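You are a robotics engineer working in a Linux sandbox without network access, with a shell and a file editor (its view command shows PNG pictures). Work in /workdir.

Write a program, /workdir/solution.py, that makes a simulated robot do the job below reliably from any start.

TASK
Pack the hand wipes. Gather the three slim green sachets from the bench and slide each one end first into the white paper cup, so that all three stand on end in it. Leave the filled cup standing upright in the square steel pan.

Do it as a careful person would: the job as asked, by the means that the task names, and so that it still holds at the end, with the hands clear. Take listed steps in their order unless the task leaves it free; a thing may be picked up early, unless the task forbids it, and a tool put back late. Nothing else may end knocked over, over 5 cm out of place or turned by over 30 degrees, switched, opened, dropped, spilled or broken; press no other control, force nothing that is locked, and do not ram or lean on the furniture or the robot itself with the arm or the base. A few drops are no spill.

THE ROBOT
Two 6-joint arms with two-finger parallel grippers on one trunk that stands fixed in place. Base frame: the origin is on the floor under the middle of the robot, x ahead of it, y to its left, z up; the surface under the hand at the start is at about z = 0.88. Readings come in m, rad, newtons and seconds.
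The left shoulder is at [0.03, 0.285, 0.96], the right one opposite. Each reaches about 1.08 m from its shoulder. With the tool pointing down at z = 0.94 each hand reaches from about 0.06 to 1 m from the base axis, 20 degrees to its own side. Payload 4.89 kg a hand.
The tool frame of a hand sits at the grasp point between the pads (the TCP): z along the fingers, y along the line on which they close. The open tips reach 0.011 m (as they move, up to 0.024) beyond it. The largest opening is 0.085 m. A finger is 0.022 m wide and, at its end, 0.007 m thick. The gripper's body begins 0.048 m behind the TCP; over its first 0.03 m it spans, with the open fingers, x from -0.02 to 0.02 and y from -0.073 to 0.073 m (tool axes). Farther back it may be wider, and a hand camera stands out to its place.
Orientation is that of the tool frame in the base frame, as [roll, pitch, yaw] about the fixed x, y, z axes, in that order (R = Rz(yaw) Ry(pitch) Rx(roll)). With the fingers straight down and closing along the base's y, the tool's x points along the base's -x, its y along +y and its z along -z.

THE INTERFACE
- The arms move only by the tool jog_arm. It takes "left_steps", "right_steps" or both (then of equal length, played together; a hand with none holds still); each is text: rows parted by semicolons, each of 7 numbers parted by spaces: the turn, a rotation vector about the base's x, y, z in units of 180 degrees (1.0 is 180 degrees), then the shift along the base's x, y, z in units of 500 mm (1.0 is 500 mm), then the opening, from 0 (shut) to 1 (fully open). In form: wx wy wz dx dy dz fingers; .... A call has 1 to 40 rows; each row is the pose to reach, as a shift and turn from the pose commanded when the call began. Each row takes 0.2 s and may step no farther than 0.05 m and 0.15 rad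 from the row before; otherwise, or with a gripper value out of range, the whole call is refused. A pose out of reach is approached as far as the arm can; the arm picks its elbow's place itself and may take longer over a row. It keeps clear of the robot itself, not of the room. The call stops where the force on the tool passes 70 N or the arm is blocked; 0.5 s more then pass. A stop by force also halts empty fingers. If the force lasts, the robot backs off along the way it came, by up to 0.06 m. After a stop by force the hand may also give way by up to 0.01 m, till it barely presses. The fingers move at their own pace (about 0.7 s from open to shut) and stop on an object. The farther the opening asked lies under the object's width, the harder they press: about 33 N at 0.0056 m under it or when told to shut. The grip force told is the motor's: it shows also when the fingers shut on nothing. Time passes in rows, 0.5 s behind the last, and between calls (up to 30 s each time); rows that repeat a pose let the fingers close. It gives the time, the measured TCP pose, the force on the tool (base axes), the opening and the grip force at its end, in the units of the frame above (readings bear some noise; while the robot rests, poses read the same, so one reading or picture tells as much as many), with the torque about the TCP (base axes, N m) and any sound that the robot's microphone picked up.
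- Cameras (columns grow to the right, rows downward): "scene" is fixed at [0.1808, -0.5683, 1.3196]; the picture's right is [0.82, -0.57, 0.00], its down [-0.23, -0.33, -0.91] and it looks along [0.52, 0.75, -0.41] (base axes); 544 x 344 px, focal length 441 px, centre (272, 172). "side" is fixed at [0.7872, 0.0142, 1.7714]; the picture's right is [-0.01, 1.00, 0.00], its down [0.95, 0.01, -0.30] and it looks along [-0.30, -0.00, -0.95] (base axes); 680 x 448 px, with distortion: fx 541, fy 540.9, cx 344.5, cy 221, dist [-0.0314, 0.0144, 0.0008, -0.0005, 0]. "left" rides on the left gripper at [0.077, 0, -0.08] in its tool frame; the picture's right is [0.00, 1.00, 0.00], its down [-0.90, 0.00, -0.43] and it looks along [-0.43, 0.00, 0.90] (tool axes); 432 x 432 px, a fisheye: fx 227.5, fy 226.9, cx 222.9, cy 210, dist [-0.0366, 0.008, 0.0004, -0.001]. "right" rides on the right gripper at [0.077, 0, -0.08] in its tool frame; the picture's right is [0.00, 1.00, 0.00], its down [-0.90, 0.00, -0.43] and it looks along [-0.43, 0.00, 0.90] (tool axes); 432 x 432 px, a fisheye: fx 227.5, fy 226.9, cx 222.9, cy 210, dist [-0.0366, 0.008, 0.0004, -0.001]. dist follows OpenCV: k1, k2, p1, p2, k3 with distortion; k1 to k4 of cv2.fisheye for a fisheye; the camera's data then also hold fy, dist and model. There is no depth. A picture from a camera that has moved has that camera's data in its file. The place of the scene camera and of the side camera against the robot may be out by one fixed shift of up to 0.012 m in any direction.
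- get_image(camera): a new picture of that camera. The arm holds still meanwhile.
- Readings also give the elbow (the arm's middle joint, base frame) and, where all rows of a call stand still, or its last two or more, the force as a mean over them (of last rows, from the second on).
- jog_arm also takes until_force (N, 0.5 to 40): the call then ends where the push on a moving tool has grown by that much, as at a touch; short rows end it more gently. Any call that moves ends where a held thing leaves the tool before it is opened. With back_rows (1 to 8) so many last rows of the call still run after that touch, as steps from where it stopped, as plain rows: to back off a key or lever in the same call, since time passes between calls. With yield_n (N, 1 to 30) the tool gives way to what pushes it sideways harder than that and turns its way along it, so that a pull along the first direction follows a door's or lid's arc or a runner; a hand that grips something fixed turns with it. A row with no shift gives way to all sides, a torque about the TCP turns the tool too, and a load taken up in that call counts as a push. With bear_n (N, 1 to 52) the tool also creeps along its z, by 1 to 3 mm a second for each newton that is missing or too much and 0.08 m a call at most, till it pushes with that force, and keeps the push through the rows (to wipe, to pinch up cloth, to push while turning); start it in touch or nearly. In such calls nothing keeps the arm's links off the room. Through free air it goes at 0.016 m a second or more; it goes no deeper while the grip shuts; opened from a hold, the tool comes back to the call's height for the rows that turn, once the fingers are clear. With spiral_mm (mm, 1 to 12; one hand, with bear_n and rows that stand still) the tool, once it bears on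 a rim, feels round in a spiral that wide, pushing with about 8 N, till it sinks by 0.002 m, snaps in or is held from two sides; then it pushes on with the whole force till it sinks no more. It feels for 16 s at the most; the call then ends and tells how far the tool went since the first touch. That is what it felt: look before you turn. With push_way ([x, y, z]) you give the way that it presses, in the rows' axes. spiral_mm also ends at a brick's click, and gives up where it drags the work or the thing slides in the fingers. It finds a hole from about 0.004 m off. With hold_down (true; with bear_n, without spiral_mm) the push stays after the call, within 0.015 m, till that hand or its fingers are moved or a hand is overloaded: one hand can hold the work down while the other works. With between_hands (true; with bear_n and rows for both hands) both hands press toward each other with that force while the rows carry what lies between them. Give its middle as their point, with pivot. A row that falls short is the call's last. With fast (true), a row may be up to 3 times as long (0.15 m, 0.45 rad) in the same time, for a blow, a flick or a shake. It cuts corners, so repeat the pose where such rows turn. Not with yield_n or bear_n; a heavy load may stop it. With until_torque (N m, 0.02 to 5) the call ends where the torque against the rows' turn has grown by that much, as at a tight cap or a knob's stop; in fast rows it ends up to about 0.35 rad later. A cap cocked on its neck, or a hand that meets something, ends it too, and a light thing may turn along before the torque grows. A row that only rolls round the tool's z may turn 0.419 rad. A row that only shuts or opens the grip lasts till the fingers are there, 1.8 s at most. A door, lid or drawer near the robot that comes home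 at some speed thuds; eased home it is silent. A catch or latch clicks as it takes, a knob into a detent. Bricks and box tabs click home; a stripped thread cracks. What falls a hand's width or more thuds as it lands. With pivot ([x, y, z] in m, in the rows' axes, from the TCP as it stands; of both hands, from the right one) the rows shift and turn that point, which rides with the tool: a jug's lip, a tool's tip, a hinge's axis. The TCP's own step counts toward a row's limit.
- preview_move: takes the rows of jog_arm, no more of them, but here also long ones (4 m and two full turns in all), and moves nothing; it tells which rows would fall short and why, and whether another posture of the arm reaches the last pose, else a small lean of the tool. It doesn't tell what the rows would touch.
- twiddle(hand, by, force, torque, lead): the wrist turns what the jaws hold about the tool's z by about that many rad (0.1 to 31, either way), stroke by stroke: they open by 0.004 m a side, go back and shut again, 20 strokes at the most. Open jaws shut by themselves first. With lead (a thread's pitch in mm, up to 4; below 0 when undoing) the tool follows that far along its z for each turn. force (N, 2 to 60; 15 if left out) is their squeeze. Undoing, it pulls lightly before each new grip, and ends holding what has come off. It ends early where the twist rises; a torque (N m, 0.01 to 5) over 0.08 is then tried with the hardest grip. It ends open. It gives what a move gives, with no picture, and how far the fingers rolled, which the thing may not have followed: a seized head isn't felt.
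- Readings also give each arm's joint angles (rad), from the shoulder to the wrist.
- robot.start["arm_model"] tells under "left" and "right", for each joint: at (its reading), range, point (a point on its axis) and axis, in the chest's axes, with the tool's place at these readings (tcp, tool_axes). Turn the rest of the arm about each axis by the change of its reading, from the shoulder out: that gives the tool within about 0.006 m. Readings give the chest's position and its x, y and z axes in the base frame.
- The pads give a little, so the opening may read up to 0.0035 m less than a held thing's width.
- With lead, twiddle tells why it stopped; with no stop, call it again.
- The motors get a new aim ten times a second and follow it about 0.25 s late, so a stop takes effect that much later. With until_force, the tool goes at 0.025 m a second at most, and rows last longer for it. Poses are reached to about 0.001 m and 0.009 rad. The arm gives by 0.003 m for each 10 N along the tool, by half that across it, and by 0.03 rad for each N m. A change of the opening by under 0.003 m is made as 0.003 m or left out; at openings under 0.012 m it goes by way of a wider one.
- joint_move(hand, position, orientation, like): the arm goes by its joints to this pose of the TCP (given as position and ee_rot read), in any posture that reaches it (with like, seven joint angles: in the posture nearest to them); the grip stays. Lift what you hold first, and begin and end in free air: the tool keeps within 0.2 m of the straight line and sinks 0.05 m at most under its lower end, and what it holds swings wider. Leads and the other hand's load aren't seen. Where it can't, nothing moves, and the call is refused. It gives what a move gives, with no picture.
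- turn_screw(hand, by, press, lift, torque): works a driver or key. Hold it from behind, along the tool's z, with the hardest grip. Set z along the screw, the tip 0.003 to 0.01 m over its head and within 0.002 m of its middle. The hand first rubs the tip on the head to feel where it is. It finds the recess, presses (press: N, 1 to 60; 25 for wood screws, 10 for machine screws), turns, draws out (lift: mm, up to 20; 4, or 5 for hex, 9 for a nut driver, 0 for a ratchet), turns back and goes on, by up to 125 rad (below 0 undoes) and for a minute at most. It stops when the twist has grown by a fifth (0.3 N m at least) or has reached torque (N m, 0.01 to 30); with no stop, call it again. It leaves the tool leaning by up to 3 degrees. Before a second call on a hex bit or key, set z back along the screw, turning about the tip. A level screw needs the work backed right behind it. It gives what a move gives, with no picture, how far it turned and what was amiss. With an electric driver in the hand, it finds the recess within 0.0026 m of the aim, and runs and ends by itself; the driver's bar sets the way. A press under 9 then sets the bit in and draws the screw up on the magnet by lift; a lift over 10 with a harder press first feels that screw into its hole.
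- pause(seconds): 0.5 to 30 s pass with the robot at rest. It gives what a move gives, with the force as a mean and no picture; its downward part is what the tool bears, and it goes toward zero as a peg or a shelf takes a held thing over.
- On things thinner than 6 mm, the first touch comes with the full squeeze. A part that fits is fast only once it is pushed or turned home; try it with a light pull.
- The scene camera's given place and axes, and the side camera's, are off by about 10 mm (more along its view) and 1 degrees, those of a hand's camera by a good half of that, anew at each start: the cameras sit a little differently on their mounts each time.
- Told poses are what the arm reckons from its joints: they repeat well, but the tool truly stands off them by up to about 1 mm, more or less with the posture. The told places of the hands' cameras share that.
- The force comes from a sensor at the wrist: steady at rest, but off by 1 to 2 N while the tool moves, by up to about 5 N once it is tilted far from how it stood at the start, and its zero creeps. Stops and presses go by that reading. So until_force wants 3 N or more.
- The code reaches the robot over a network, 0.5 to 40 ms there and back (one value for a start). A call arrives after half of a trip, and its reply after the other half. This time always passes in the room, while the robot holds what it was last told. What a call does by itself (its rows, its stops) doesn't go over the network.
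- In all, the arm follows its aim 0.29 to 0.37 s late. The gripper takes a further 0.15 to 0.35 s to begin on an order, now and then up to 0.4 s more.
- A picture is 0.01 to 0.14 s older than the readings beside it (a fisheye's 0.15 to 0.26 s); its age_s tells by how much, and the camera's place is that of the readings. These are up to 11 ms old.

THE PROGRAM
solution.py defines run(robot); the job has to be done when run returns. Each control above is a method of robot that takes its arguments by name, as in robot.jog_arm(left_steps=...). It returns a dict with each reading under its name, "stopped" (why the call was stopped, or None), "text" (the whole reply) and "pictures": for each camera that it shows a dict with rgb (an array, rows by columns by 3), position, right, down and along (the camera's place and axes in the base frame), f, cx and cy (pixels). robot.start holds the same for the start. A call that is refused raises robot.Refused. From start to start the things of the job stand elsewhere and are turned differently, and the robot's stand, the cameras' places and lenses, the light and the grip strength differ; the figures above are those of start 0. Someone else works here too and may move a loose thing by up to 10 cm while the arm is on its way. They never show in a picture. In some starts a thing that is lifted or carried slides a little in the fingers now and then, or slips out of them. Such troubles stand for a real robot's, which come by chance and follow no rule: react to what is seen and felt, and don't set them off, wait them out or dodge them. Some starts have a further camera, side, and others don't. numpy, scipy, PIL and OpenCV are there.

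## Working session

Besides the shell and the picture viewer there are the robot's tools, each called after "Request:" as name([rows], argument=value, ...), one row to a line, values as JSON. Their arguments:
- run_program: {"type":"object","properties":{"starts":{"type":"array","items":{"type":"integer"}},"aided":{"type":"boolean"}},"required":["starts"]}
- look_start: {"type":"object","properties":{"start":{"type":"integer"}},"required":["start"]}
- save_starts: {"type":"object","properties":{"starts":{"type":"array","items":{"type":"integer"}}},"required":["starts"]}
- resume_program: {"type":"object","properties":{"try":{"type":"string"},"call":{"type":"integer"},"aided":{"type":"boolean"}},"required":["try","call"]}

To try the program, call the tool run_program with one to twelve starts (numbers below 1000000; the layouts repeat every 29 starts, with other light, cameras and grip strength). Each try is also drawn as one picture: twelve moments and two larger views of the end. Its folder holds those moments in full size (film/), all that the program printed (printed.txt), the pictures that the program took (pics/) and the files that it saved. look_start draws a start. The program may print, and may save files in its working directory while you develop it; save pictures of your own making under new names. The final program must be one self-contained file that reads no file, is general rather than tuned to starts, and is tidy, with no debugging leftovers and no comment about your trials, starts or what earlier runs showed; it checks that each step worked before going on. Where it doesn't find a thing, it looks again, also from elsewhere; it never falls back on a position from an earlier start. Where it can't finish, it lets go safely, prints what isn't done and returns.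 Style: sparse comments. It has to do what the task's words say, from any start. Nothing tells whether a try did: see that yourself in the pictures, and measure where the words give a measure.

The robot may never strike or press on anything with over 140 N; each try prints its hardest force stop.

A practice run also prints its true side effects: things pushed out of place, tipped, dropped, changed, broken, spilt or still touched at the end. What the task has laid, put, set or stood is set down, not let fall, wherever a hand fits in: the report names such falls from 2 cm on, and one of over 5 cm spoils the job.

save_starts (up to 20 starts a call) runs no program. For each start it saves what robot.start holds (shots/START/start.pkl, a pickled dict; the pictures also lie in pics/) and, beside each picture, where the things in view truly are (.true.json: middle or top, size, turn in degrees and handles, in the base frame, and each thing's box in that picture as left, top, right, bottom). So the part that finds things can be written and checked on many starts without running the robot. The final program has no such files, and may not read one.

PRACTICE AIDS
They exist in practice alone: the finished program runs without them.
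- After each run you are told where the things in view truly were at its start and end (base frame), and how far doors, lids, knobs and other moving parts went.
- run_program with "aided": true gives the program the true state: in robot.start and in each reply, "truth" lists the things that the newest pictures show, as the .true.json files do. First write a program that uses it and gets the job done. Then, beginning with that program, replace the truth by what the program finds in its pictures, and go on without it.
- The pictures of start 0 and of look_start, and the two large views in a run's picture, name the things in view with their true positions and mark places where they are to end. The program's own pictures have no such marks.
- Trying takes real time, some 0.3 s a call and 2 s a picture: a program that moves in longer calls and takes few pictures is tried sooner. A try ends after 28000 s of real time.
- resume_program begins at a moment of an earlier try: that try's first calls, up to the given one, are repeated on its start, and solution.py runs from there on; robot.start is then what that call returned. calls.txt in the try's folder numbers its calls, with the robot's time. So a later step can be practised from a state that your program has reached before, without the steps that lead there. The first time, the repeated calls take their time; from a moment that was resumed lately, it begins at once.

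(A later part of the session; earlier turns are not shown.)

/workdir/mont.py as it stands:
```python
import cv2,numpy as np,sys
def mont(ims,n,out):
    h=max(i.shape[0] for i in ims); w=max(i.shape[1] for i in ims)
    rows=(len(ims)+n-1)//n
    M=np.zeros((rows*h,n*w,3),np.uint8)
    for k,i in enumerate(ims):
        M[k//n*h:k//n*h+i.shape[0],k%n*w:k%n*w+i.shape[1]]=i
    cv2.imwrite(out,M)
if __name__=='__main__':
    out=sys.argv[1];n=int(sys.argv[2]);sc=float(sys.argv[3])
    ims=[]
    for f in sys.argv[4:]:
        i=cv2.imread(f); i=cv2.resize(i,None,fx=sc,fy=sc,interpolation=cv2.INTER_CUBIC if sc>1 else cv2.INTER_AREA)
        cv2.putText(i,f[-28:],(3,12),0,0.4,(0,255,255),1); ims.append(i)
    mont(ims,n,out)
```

View /workdir/v/a.png

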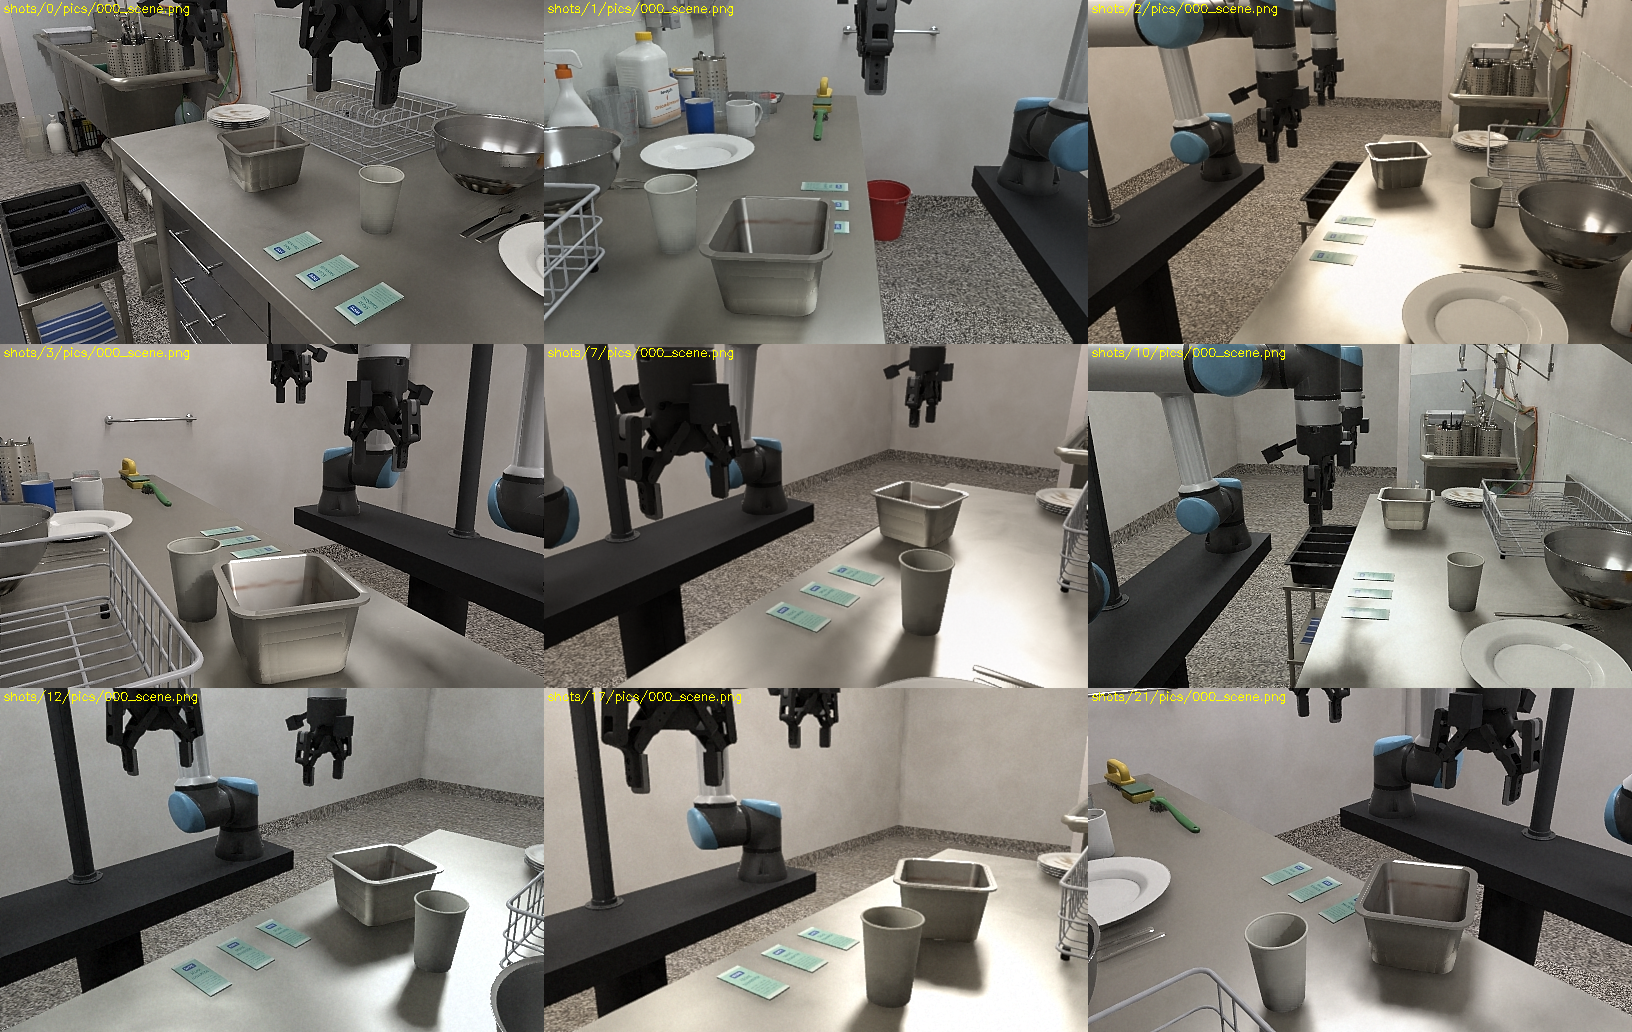

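View /workdir/v/b.png

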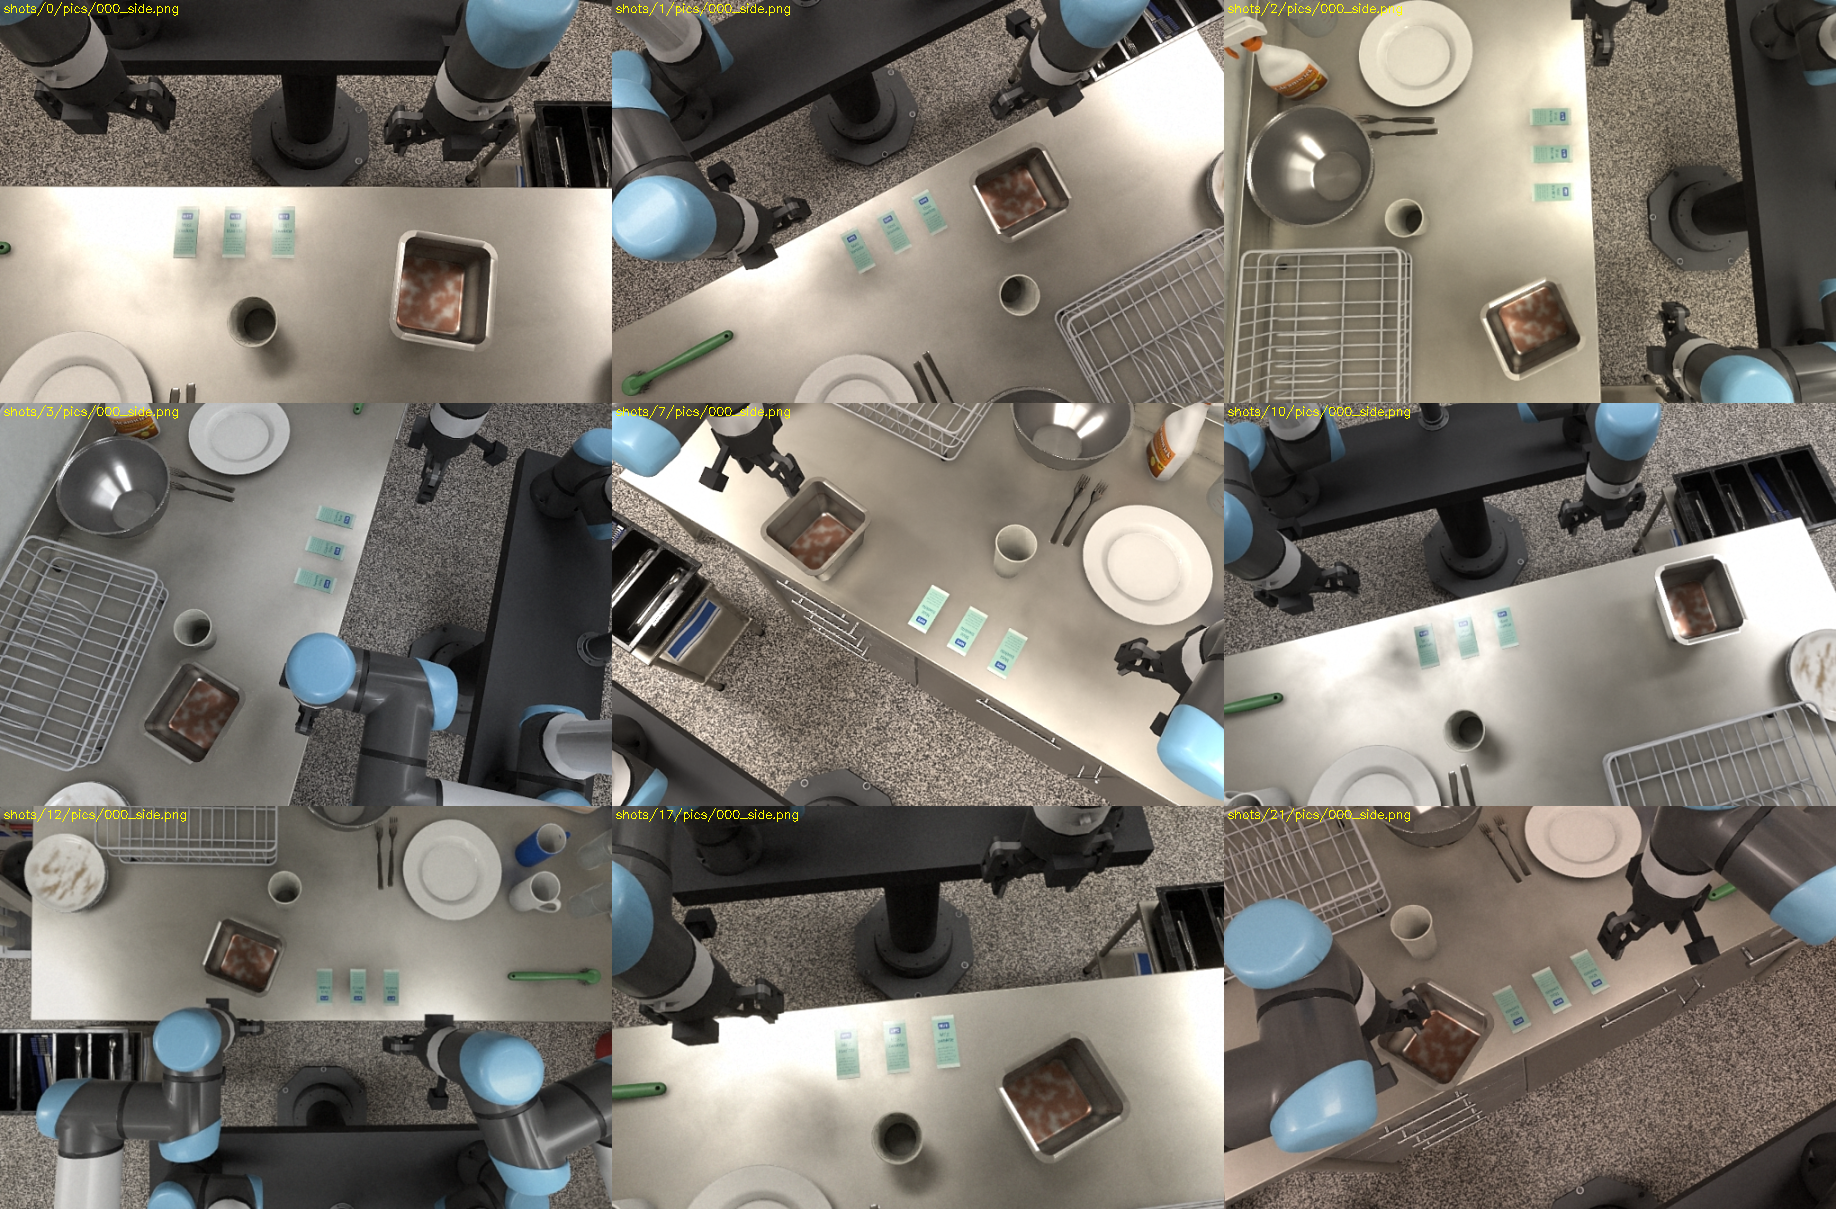

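View /workdir/v/c.png

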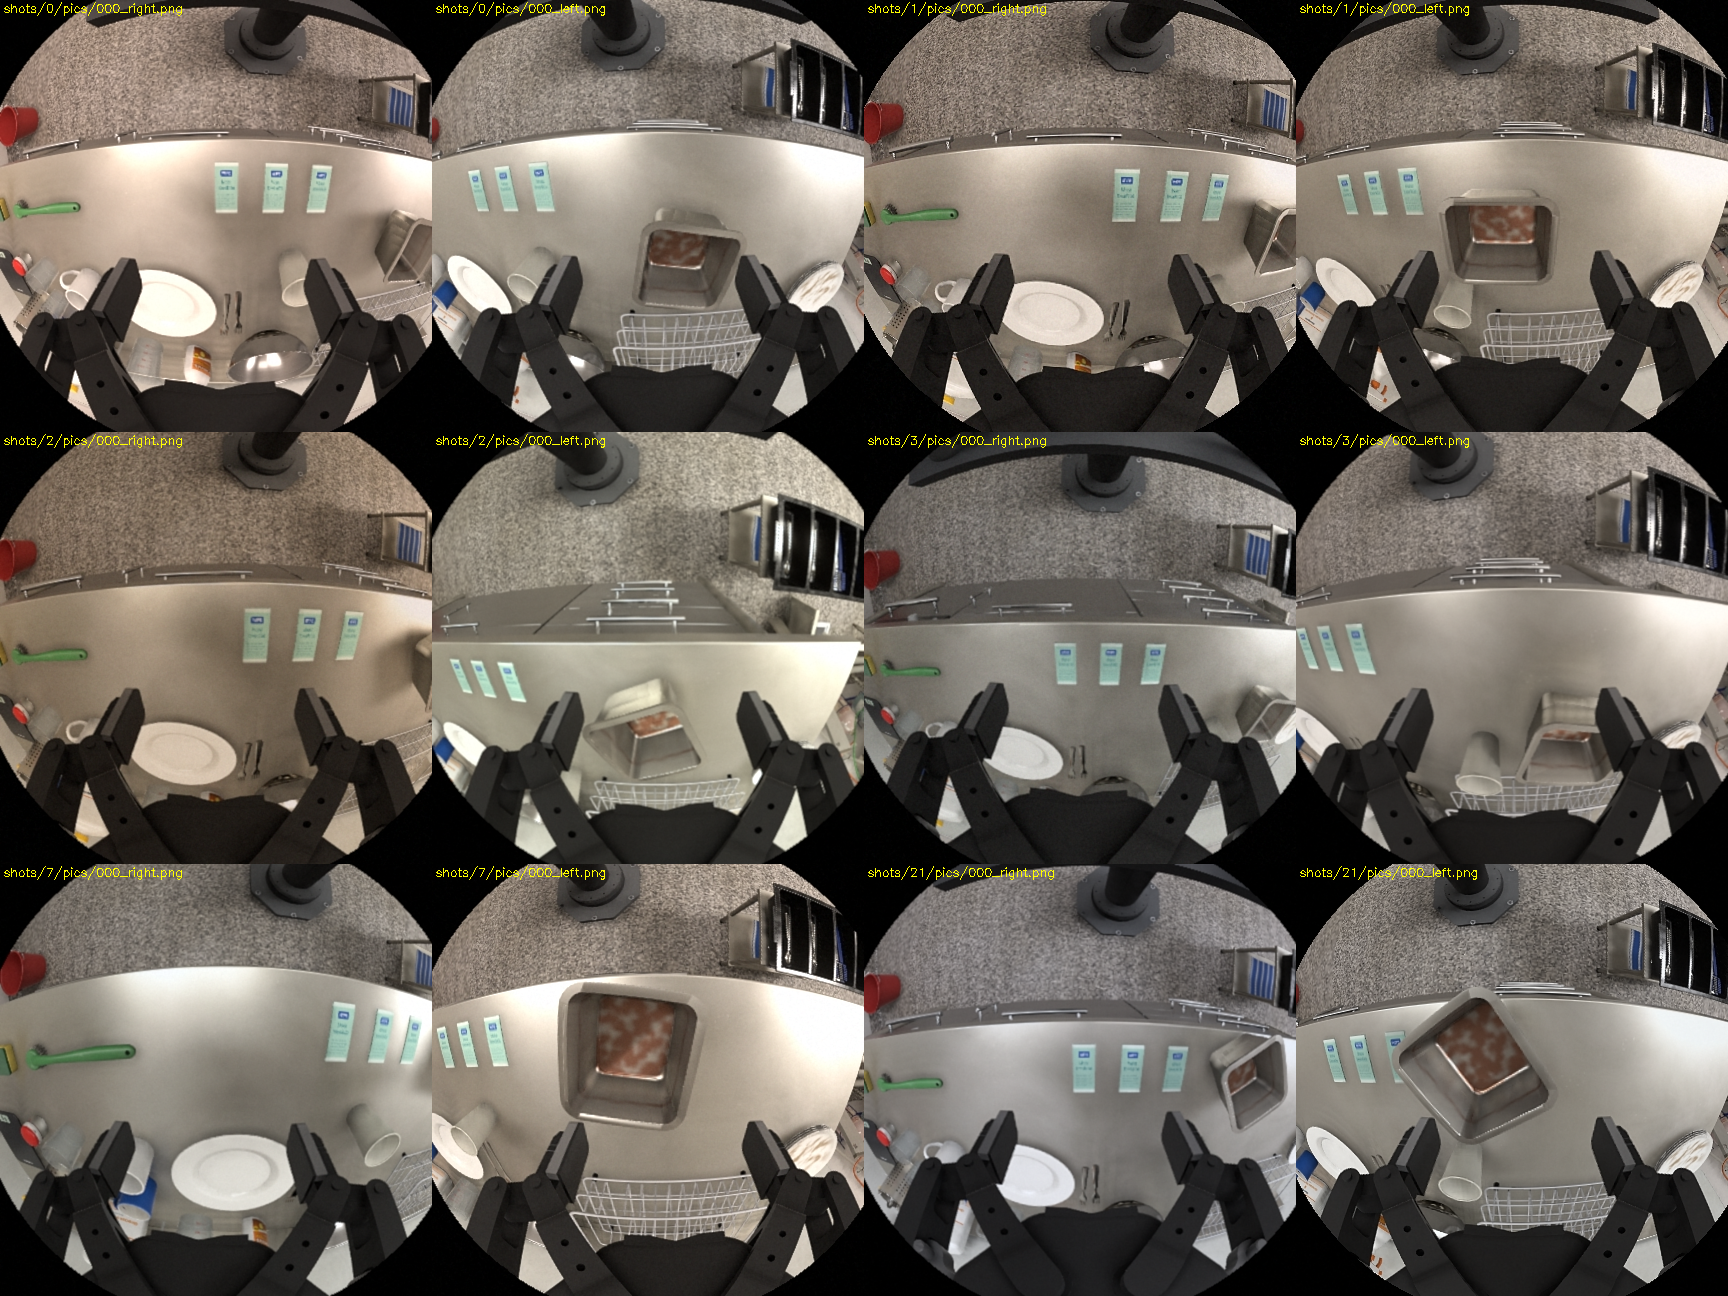

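```bash
cd /workdir; cat > base.py <<'E'
import numpy as np, cv2, pickle, time
from scipy.spatial.transform import Rotation as Rot

def unit(v):
    v=np.asarray(v,float); return v/np.linalg.norm(v)

def frame(az,tilt,cam_up):
    """tool pointing toward azimuth az, tilted from straight down"""
    d=np.array([np.cos(az),np.sin(az),0.]);up=np.array([0,0,1.])
    z=d*np.sin(tilt)-up*np.cos(tilt)
    x=d*np.cos(tilt)+up*np.sin(tilt)
    if not cam_up: x=-x
    return np.column_stack([x,np.cross(z,x),z])

class Arm:
    def __init__(s,robot,name):
        s.r=robot;s.n=name;s.last=robot.start;s.open=min(1,robot.start[name+'_gripper_width']/0.085)
    @property
    def p(s): return np.array(s.last[s.n+'_position'])
    @property
    def R(s): return Rot.from_euler('xyz',s.last[s.n+'_ee_rot']).as_matrix()
    def show(s,tag=''):
        L=s.last;n=s.n
        print(tag,'t',L['t'],'p',L[n+'_position'],'rot',L[n+'_ee_rot'],'F',L[n+'_ft_force'],'w',L[n+'_gripper_width'],'g',L[n+'_finger_force'],'q',L[n+'_joint angles'],'stop',L['stopped'],list(L.get('pictures',{})))
    def go(s,p=None,R=None,w=None,step=0.04,rs=0.13,hold=0,**kw):
        p0,R0=s.p,s.R
        p=p0 if p is None else np.array(p,float); R=R0 if R is None else R
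        if w is not None: s.open=w/0.085
        rv=Rot.from_matrix(R@R0.T).as_rotvec();d=p-p0
        n=int(max(1,np.ceil(np.linalg.norm(d)/step),np.ceil(np.linalg.norm(rv)/rs)))
        fr=list(np.arange(1,n+1)/n)+[1]*hold
        rows=';'.join(' '.join('%.6f'%v for v in [*(rv*f/np.pi),*(d*f/0.5),s.open]) for f in fr)
        s.last=s.r.jog_arm(**{s.n+'_steps':rows},**kw)
        return s.last
E
cat > exp1.py <<'E'
def things(r,name): return [t for t in (r['truth']['things'] if isinstance(r['truth'],dict) else r['truth']) if t['name']==name]
def run(robot):
    print(robot.start['truth'])
    a=Arm(robot,'right')
    S=sorted(things(robot.start,'wipe sachet'),key=lambda t:t['centre'][1])
    c=np.array(S[0]['centre'])
    # finger reach against opening
    R=frame(0,0,False)
    a.go([c[0]+0.02,c[1]-0.12,0.93],R);a.show('above');print(a.last['text']);print(a.last.keys())
    for w in (0.085,0.06,0.05,0.041,0.0):
        a.go([c[0]+0.02,c[1]-0.12,0.912],R,w,hold=4)
        a.go([c[0]+0.02,c[1]-0.12,0.885],R,step=0.002,until_force=3);a.show('touch %.3f'%w)
        a.go([c[0]+0.02,c[1]-0.12,0.912],R)
    print(a.last['text'])
    t=np.radians(30)
    R=frame(0,t,False)
    corner=lambda w: R@np.array([0.011,0,0.021])
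    g=np.array([c[0]-0.049+0.012,c[1],0.88])
    a.go(g-corner(0)+[0,0,0.05],R,0.055);a.show('pre')
    robot.get_image(camera='right')
    a.go(g-corner(0)+[0,0,0.008],R)
    a.go(g-corner(0)+[0,0,-0.008],R,step=0.002,until_force=3);a.show('touch');print(a.last['text'])
    a.go(a.p+[0,0,0.002],R);a.show('up')
    a.go(w=0.038,hold=5);a.show('grip');print(a.last['text'])
    robot.get_image(camera='right');robot.get_image(camera='scene')
    a.go(a.p+[0,0,0.03],R,step=0.01);a.show('lift');
    print(robot.get_image(camera='right')['truth']);robot.get_image(camera='scene')
    a.go(a.p+[0,0,0.15],R);a.show('lift');
    a.go(R=frame(0,-0.8,False));a.show('hang')
    print(robot.get_image(camera='right')['truth']);robot.get_image(camera='scene')
    a.go(R=R)
    a.go(g-corner(0)+[0,0,0.004],R)
    a.go(w=0.055,hold=3)
    a.go(a.p+[0,0,0.1],R)
E
cat base.py exp1.py > solution.py
```

```text
(no output)
```

Request:
run_program(starts=[0], aided=true)

```text
start 0: the program ran to its end; ended at 49 s after 35 calls; force stops 0; side effects: none; picture: runs/003_start0/film.png
truly, at the start (base frame, m): wipe sachet middle [0.581, -0.22, 0.882], turned -90.0 degrees; wipes cup top [0.746, -0.078, 0.886], turned 63.0 degrees; wipe sachet middle [0.581, -0.04, 0.882], turned -90.0 degrees; wipe sachet middle [0.581, -0.13, 0.882], turned -90.0 degrees; paper cup middle [0.746, -0.078, 0.934], turned 63.0 degrees; steel pan top [0.695, 0.223, 0.884], turned -9.0 degrees; steel food pan middle [0.695, 0.223, 0.93], turned -9.0 degrees
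truly, at the end (base frame, m): wipe sachet middle [0.581, -0.22, 0.882], turned -89.0 degrees; wipes cup top [0.746, -0.078, 0.886], turned 63.0 degrees; wipe sachet middle [0.581, -0.04, 0.882], turned -90.0 degrees; wipe sachet middle [0.581, -0.13, 0.882], turned -90.0 degrees; paper cup middle [0.746, -0.078, 0.934], turned 63.0 degrees; steel pan top [0.695, 0.223, 0.884], turned -9.0 degrees; steel food pan middle [0.695, 0.223, 0.93], turned -9.0 degrees; supplies cabinet drawer middle [0.737, -0.315, 0.744], slid to 0.0 (shut 0.0, open 0.475); dinner plate middle [0.895, -0.38, 0.892], turned -90.0 degrees; fork middle [0.942, -0.188, 0.883], turned -88.0 degrees; fork middle [0.95, -0.222, 0.883], turned -93.0 degrees
truly, parts that move: supplies cabinet drawer slides from 0 (shut) to 475 (open) mm: 0 at the start, 0 to 0 on the way, 0 at the end
, 0.934], 'size': [0.075, 0.075, 0.108], 'yaw': 63.0, 'tilt': 0, 'foot_top_z': [0.88, 0.988]}, {'name': 'steel pan', 'top': [0.695, 0.223, 0.884], 'size': [0.126, 0.112], 'yaw': -9.0}, {'name': 'supplies cabinet drawer', 'centre': [0.737, -0.315, 0.744], 'handles': [[0.492, -0.315, 0.762]], 'moves': 'slides', 'axis': [-1.0, 0.0, 0.0], 'now': 0.0, 'shut_open': [0.0, 0.475]}, {'name': 'steel food pan', 'centre': [0.695, 0.223, 0.93], 'size': [0.156, 0.142, 0.1], 'yaw': -9.0, 'tilt': 0, 'foot_top_z': [0.88, 0.98]}, {'name': 'dinner plate', 'centre': [0.895, -0.38, 0.892], 'size': [0.27, 0.266, 0.025], 'yaw': -90.0, 'tilt': 0, 'foot_top_z': [0.88, 0.905]}, {'name': 'fork', 'centre': [0.942, -0.188, 0.883], 'size': [0.022, 0.006, 0.195], 'yaw': -88.0, 'tilt': 90, 'foot_top_z': [0.879, 0.886]}, {'name': 'fork', 'centre': [0.95, -0.222, 0.883], 'size': [0.022, 0.006, 0.195], 'yaw': -93.0, 'tilt': 90, 'foot_top_z': [0.879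, 0.886]}]
lift t 38.4 p [0.5434, -0.2198, 1.0852] rot [3.141, 0.527, -3.137] F [0.5, 0.9, 0.0] w 0.0408 g 17.9 q [0.175, -0.152, 0.0, 2.075, 2.443, 1.656, 0.147] stop None []
hang t 41.4 p [0.5431, -0.2199, 1.0854] rot [-3.135, -0.799, 3.136] F [-0.7, -1.2, -0.8] w 0.0408 g 18.5 q [0.101, 0.522, 0.0, 1.056, 0.78, 1.503, 0.073] stop None []
[{'name': 'wipe sachet', 'centre': [0.53, -0.22, 1.042], 'size': [0.041, 0.004, 0.098], 'yaw': -90.0, 'tilt': 15, 'foot_top_z': [0.994, 1.09]}, {'name': 'wipes cup', 'top': [0.746, -0.078, 0.886], 'size': [0.039, 0.039], 'yaw': 63.0}, {'name': 'wipe sachet', 'centre': [0.581, -0.04, 0.882], 'size': [0.041, 0.004, 0.098], 'yaw': -90.0, 'tilt': 90, 'foot_top_z': [0.88, 0.884]}, {'name': 'wipe sachet', 'centre': [0.581, -0.13, 0.882], 'size': [0.041, 0.004, 0.098], 'yaw': -90.0, 'tilt': 90, 'foot_top_z': [0.88, 0.884]}, {'name': 'paper cup', 'centre': [0.746, -0.078, 0.934], 'size': [0.075, 0.075, 0.108], 'yaw': 63.0, 'tilt': 0, 'foot_top_z': [0.88, 0.988]}, {'name': 'steel pan', 'top': [0.695, 0.223, 0.884], 'size': [0.126, 0.112], 'yaw': -9.0}, {'name': 'steel food pan', 'centre': [0.695, 0.223, 0.93], 'size': [0.156, 0.142, 0.1], 'yaw': -9.0, 'tilt': 0, 'foot_top_z': [0.88, 0.98]}, {'name': 'supplies cabinet drawer', 'centre': [0.737, -0.315, 0.744], 'handles': [[0.492, -0.315, 0.762]], 'moves': 'slides', 'axis': [-1.0, 0.0, 0.0], 'now': 0.0, 'shut_open': [0.0, 0.475]}, {'name': 'dinner plate', 'centre': [0.895, -0.38, 0.892], 'size': [0.27, 0.266, 0.025], 'yaw': -90.0, 'tilt': 0, 'foot_top_z': [0.88, 0.905]}]
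```

```bash
cd /workdir; ls runs/003_start0 runs/003_start0/*/; cut -c1-260 runs/003_start0/printed.txt | grep -v '^left\|^chest'; cat runs/003_start0/calls.txt | cut -c1-150 | head -12
```

```text
runs/003_start0:
calls.txt
film
film.png
pics
printed.txt
solution.py

runs/003_start0/film/:
00_0s.png
01_7s.png
02_13s.png
03_20s.png
04_26s.png
05_32s.png
06_32s.png
07_35s.png
08_37s.png
09_41s.png
10_48s.png
11_49s.png

runs/003_start0/pics/:
000_left.json
000_left.png
000_right.json
000_right.png
000_scene.json
000_scene.png
000_side.json
000_side.png
022_right.json
022_right.png
028_right.json
028_right.png
029_scene.json
029_scene.png
031_right.json
031_right.png
032_scene.json
032_scene.png
035_right.json
035_right.png
036_scene.json
036_scene.png
[{'name': 'wipe sachet', 'centre': [0.581, -0.22, 0.882], 'size': [0.041, 0.004, 0.098], 'yaw': -90.0, 'tilt': 90, 'foot_top_z': [0.88, 0.884]}, {'name': 'wipes cup', 'top': [0.746, -0.078, 0.886], 'size': [0.039, 0.039], 'yaw': 63.0}, {'name': 'wipe sachet', 
above t 2.3 p [0.601, -0.3404, 0.9298] rot [3.14, 0.0, -3.142] F [0.1, 0.4, 0.2] w 0.0852 g 0.1 q [-0.103, 0.223, 0.0, 1.89, 2.112, 1.569, -0.101] stop None []
t: 2.3
right_position: [0.601, -0.3404, 0.9298]
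right_ee_rot: [3.14, 0.0, -3.142]
right_ft_force: [0.1, 0.4, 0.2]
right_moment: [-0.04, 0.02, 0.0]
right_gripper_width: 0.0852
right_finger_force: 0.1
right_joint angles: [-0.103, 0.223, 0.0, 1.89, 2.112, 1.569, -0.101]
right_elbow: [0.1552, -0.423, 1.3741]
right joints allow a turn about the tool's z of: [3.142, -2.967]
dict_keys(['stopped', 'text', 't', 'left_position', 'left_ee_rot', 'left_ft_force', 'left_moment', 'left_gripper_width', 'left_finger_force', 'left_joint angles', 'left_elbow', 'right_position', 'right_ee_rot', 'right_ft_force', 'right_moment', 'right_gripper_
touch 0.085 t 7.1 p [0.6015, -0.3397, 0.8913] rot [3.14, 0.002, 3.14] F [0.3, 0.4, 0.8] w 0.0852 g 0.0 q [-0.101, 0.279, 0.0, 1.936, 2.217, 1.569, -0.099] stop stopped in row 13 (right hand): the force on the tool changed by as much as was asked; the commanded
touch 0.060 t 12.0 p [0.6003, -0.3395, 0.8992] rot [3.14, 0.0, 3.141] F [0.3, 0.3, 0.7] w 0.0604 g 0.1 q [-0.099, 0.265, 0.0, 1.93, 2.196, 1.569, -0.101] stop stopped in row 9 (right hand): the force on the tool changed by as much as was asked; the commanded p
touch 0.050 t 16.7 p [0.6018, -0.3402, 0.9015] rot [-3.142, 0.0, 3.141] F [-0.2, 0.0, 1.0] w 0.0503 g 0.1 q [-0.101, 0.265, 0.0, 1.923, 2.189, 1.571, -0.101] stop stopped in row 8 (right hand): the force on the tool changed by as much as was asked; the command
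touch 0.041 t 21.8 p [0.6013, -0.3402, 0.9027] rot [3.14, 0.0, 3.141] F [0.1, -0.3, 1.0] w 0.0411 g 0.1 q [-0.101, 0.262, 0.0, 1.923, 2.185, 1.569, -0.101] stop stopped in row 7 (right hand): the force on the tool changed by as much as was asked; the commanded
touch 0.000 t 26.2 p [0.6013, -0.3404, 0.9044] rot [-3.135, -0.003, -3.142] F [-0.2, 0.2, 1.4] w 0.0 g 18.4 q [-0.098, 0.262, 0.0, 1.918, 2.176, 1.578, -0.098] stop stopped in row 7 (right hand): the force on the tool changed by as much as was asked; the comma
t: 27.1
right_position: [0.6012, -0.3403, 0.9119]
right_ee_rot: [3.141, 0.002, 3.141]
right_ft_force: [-0.4, -0.3, -0.8]
right_moment: [0.06, -0.06, 0.0]
right_gripper_width: 0.0
right_finger_force: 18.2
right_joint angles: [-0.101, 0.248, 0.0, 1.913, 2.164, 1.571, -0.101]
right_elbow: [0.1649, -0.4241, 1.372]
right joints allow a turn about the tool's z of: [3.142, -2.793]
pre t 28.8 p [0.5425, -0.2198, 0.9538] rot [-3.138, 0.526, -3.136] F [0.9, 0.3, 0.0] w 0.0547 g 0.0 q [0.176, 0.047, 0.0, 2.286, 2.852, 1.658, 0.148] stop None []
touch t 31.9 p [0.5431, -0.2202, 0.9034] rot [3.141, 0.524, -3.136] F [0.5, 0.8, 1.1] w 0.0553 g 0.2 q [0.173, 0.169, 0.0, 2.337, 3.023, 1.655, 0.147] stop stopped in row 7 (right hand): the force on the tool changed by as much as was asked; the commanded pose
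t: 31.9
right_position: [0.5431, -0.2202, 0.9034]
right_ee_rot: [3.141, 0.524, -3.136]
right_ft_force: [0.5, 0.8, 1.1]
right_moment: [-0.09, 0.1, -0.05]
right_gripper_width: 0.0553
right_finger_force: 0.2
right_joint angles: [0.173, 0.169, 0.0, 2.337, 3.023, 1.655, 0.147]
right_elbow: [0.1288, -0.4009, 1.3791]
right joints allow a turn about the tool's z of: [2.793, -3.142]
stopped in row 7 (right hand): the force on the tool changed by as much as was asked; the commanded pose now lies on the row's line, as far along as the tool got
up t 32.7 p [0.5432, -0.2202, 0.9056] rot [3.137, 0.516, 3.135] F [0.2, 0.9, 0.2] w 0.0547 g 0.0 q [0.173, 0.162, 0.0, 2.332, 3.004, 1.655, 0.157] stop None []
grip t 35.2 p [0.5432, -0.2202, 0.9057] rot [3.137, 0.516, 3.135] F [0.3, 0.7, 0.2] w 0.0408 g 18.7 q [0.173, 0.162, 0.0, 2.332, 3.004, 1.655, 0.157] stop None []
t: 35.2
right_position: [0.5432, -0.2202, 0.9057]
right_ee_rot: [3.137, 0.516, 3.135]
right_ft_force: [0.3, 0.7, 0.2]
right_mean force: [0.4, 0.75, 0.34]
right_moment: [-0.11, 0.02, -0.03]
right_gripper_width: 0.0408
right_finger_force: 18.7
right_joint angles: [0.173, 0.162, 0.0, 2.332, 3.004, 1.655, 0.157]
right_elbow: [0.1259, -0.4009, 1.379]
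right joints allow a turn about the tool's z of: [2.793, -3.142]
lift t 36.8 p [0.5436, -0.2194, 0.9357] rot [-3.14, 0.524, 3.138] F [0.4, 0.6, -0.3] w 0.0408 g 18.3 q [0.178, 0.093, 0.0, 2.302, 2.909, 1.662, 0.159] stop None []
[{'name': 'wipe sachet', 'centre': [0.582, -0.22, 0.912], 'size': [0.041, 0.004, 0.098], 'yaw': -90.0, 'tilt': 90, 'foot_top_z': [0.91, 0.915]}, {'name': 'wipes cup', 'top': [0.746, -0.078, 0.886], 'size': [0.039, 0.039], 'yaw': 63.0}, {'name': 'wipe sachet', 
lift t 38.4 p [0.5434, -0.2198, 1.0852] rot [3.141, 0.527, -3.137] F [0.5, 0.9, 0.0] w 0.0408 g 17.9 q [0.175, -0.152, 0.0, 2.075, 2.443, 1.656, 0.147] stop None []
hang t 41.4 p [0.5431, -0.2199, 1.0854] rot [-3.135, -0.799, 3.136] F [-0.7, -1.2, -0.8] w 0.0408 g 18.5 q [0.101, 0.522, 0.0, 1.056, 0.78, 1.503, 0.073] stop None []
[{'name': 'wipe sachet', 'centre': [0.53, -0.22, 1.042], 'size': [0.041, 0.004, 0.098], 'yaw': -90.0, 'tilt': 15, 'foot_top_z': [0.994, 1.09]}, {'name': 'wipes cup', 'top': [0.746, -0.078, 0.886], 'size': [0.039, 0.039], 'yaw': 63.0}, {'name': 'wipe sachet', '
1 2.3 s jog_arm
2 4.0 s jog_arm
3 7.1 s jog_arm
4 8.0 s jog_arm
5 9.7 s jog_arm
6 12.0 s jog_arm
7 12.9 s jog_arm
8 14.6 s jog_arm
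9 16.7 s jog_arm
10 17.6 s jog_arm
11 19.7 s jog_arm
12 21.8 s jog_arm
```

View /workdir/runs/003_start0/film.png

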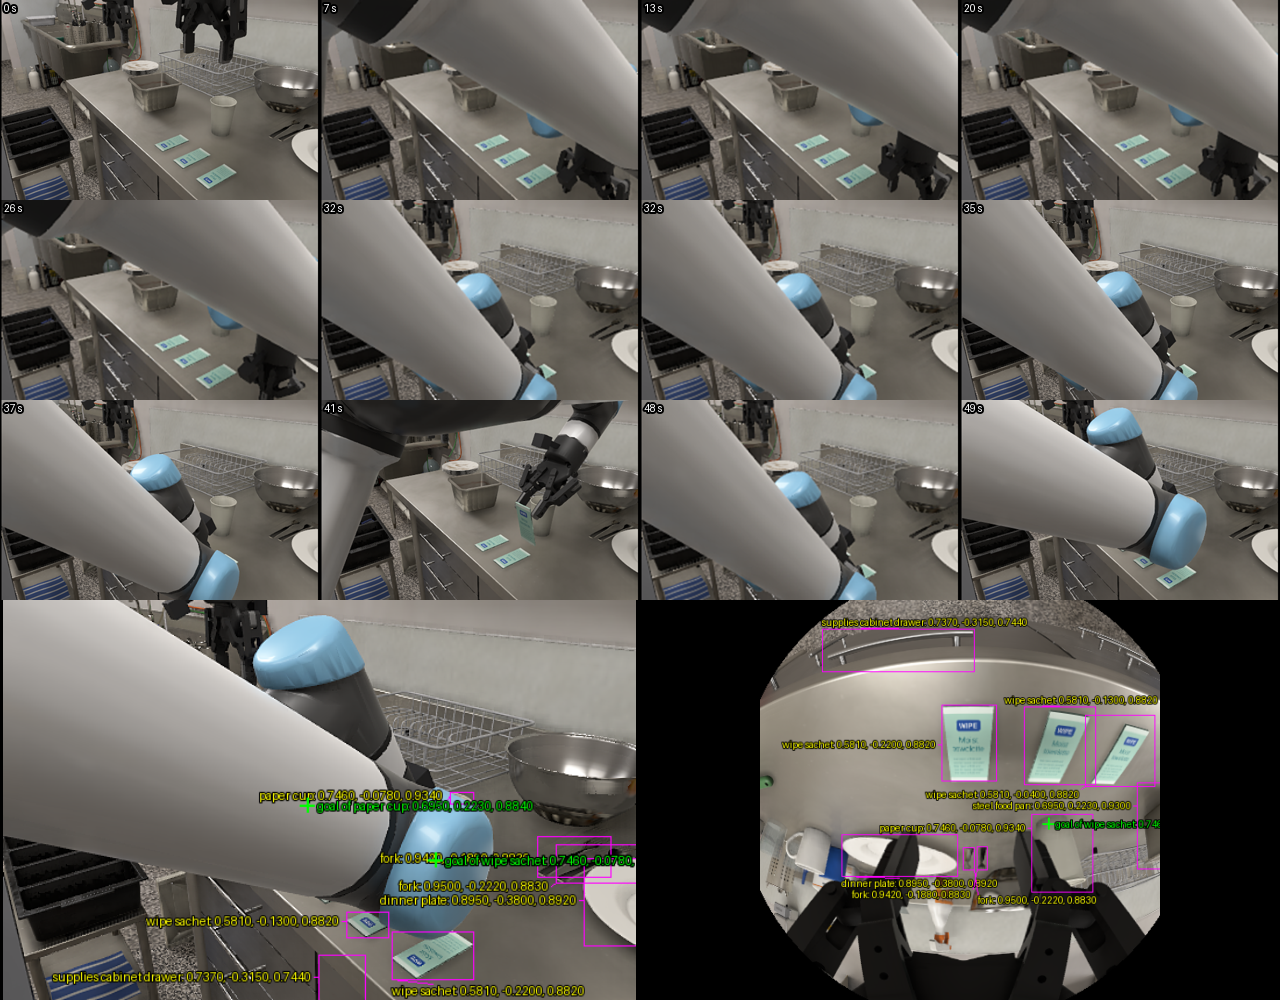

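```bash
cd /workdir; python3 mont.py v/a.png 3 1.3 runs/003_start0/pics/0{22,28,31,35}_right.png runs/003_start0/pics/036_scene.png; python3 - <<'E'
import cv2
i=cv2.imread('runs/003_start0/pics/022_right.png')[120:300,130:310]
cv2.imwrite('v/b.png',cv2.resize(i,None,fx=5,fy=5,interpolation=cv2.INTER_CUBIC))
E
```

```text
(no output)
```

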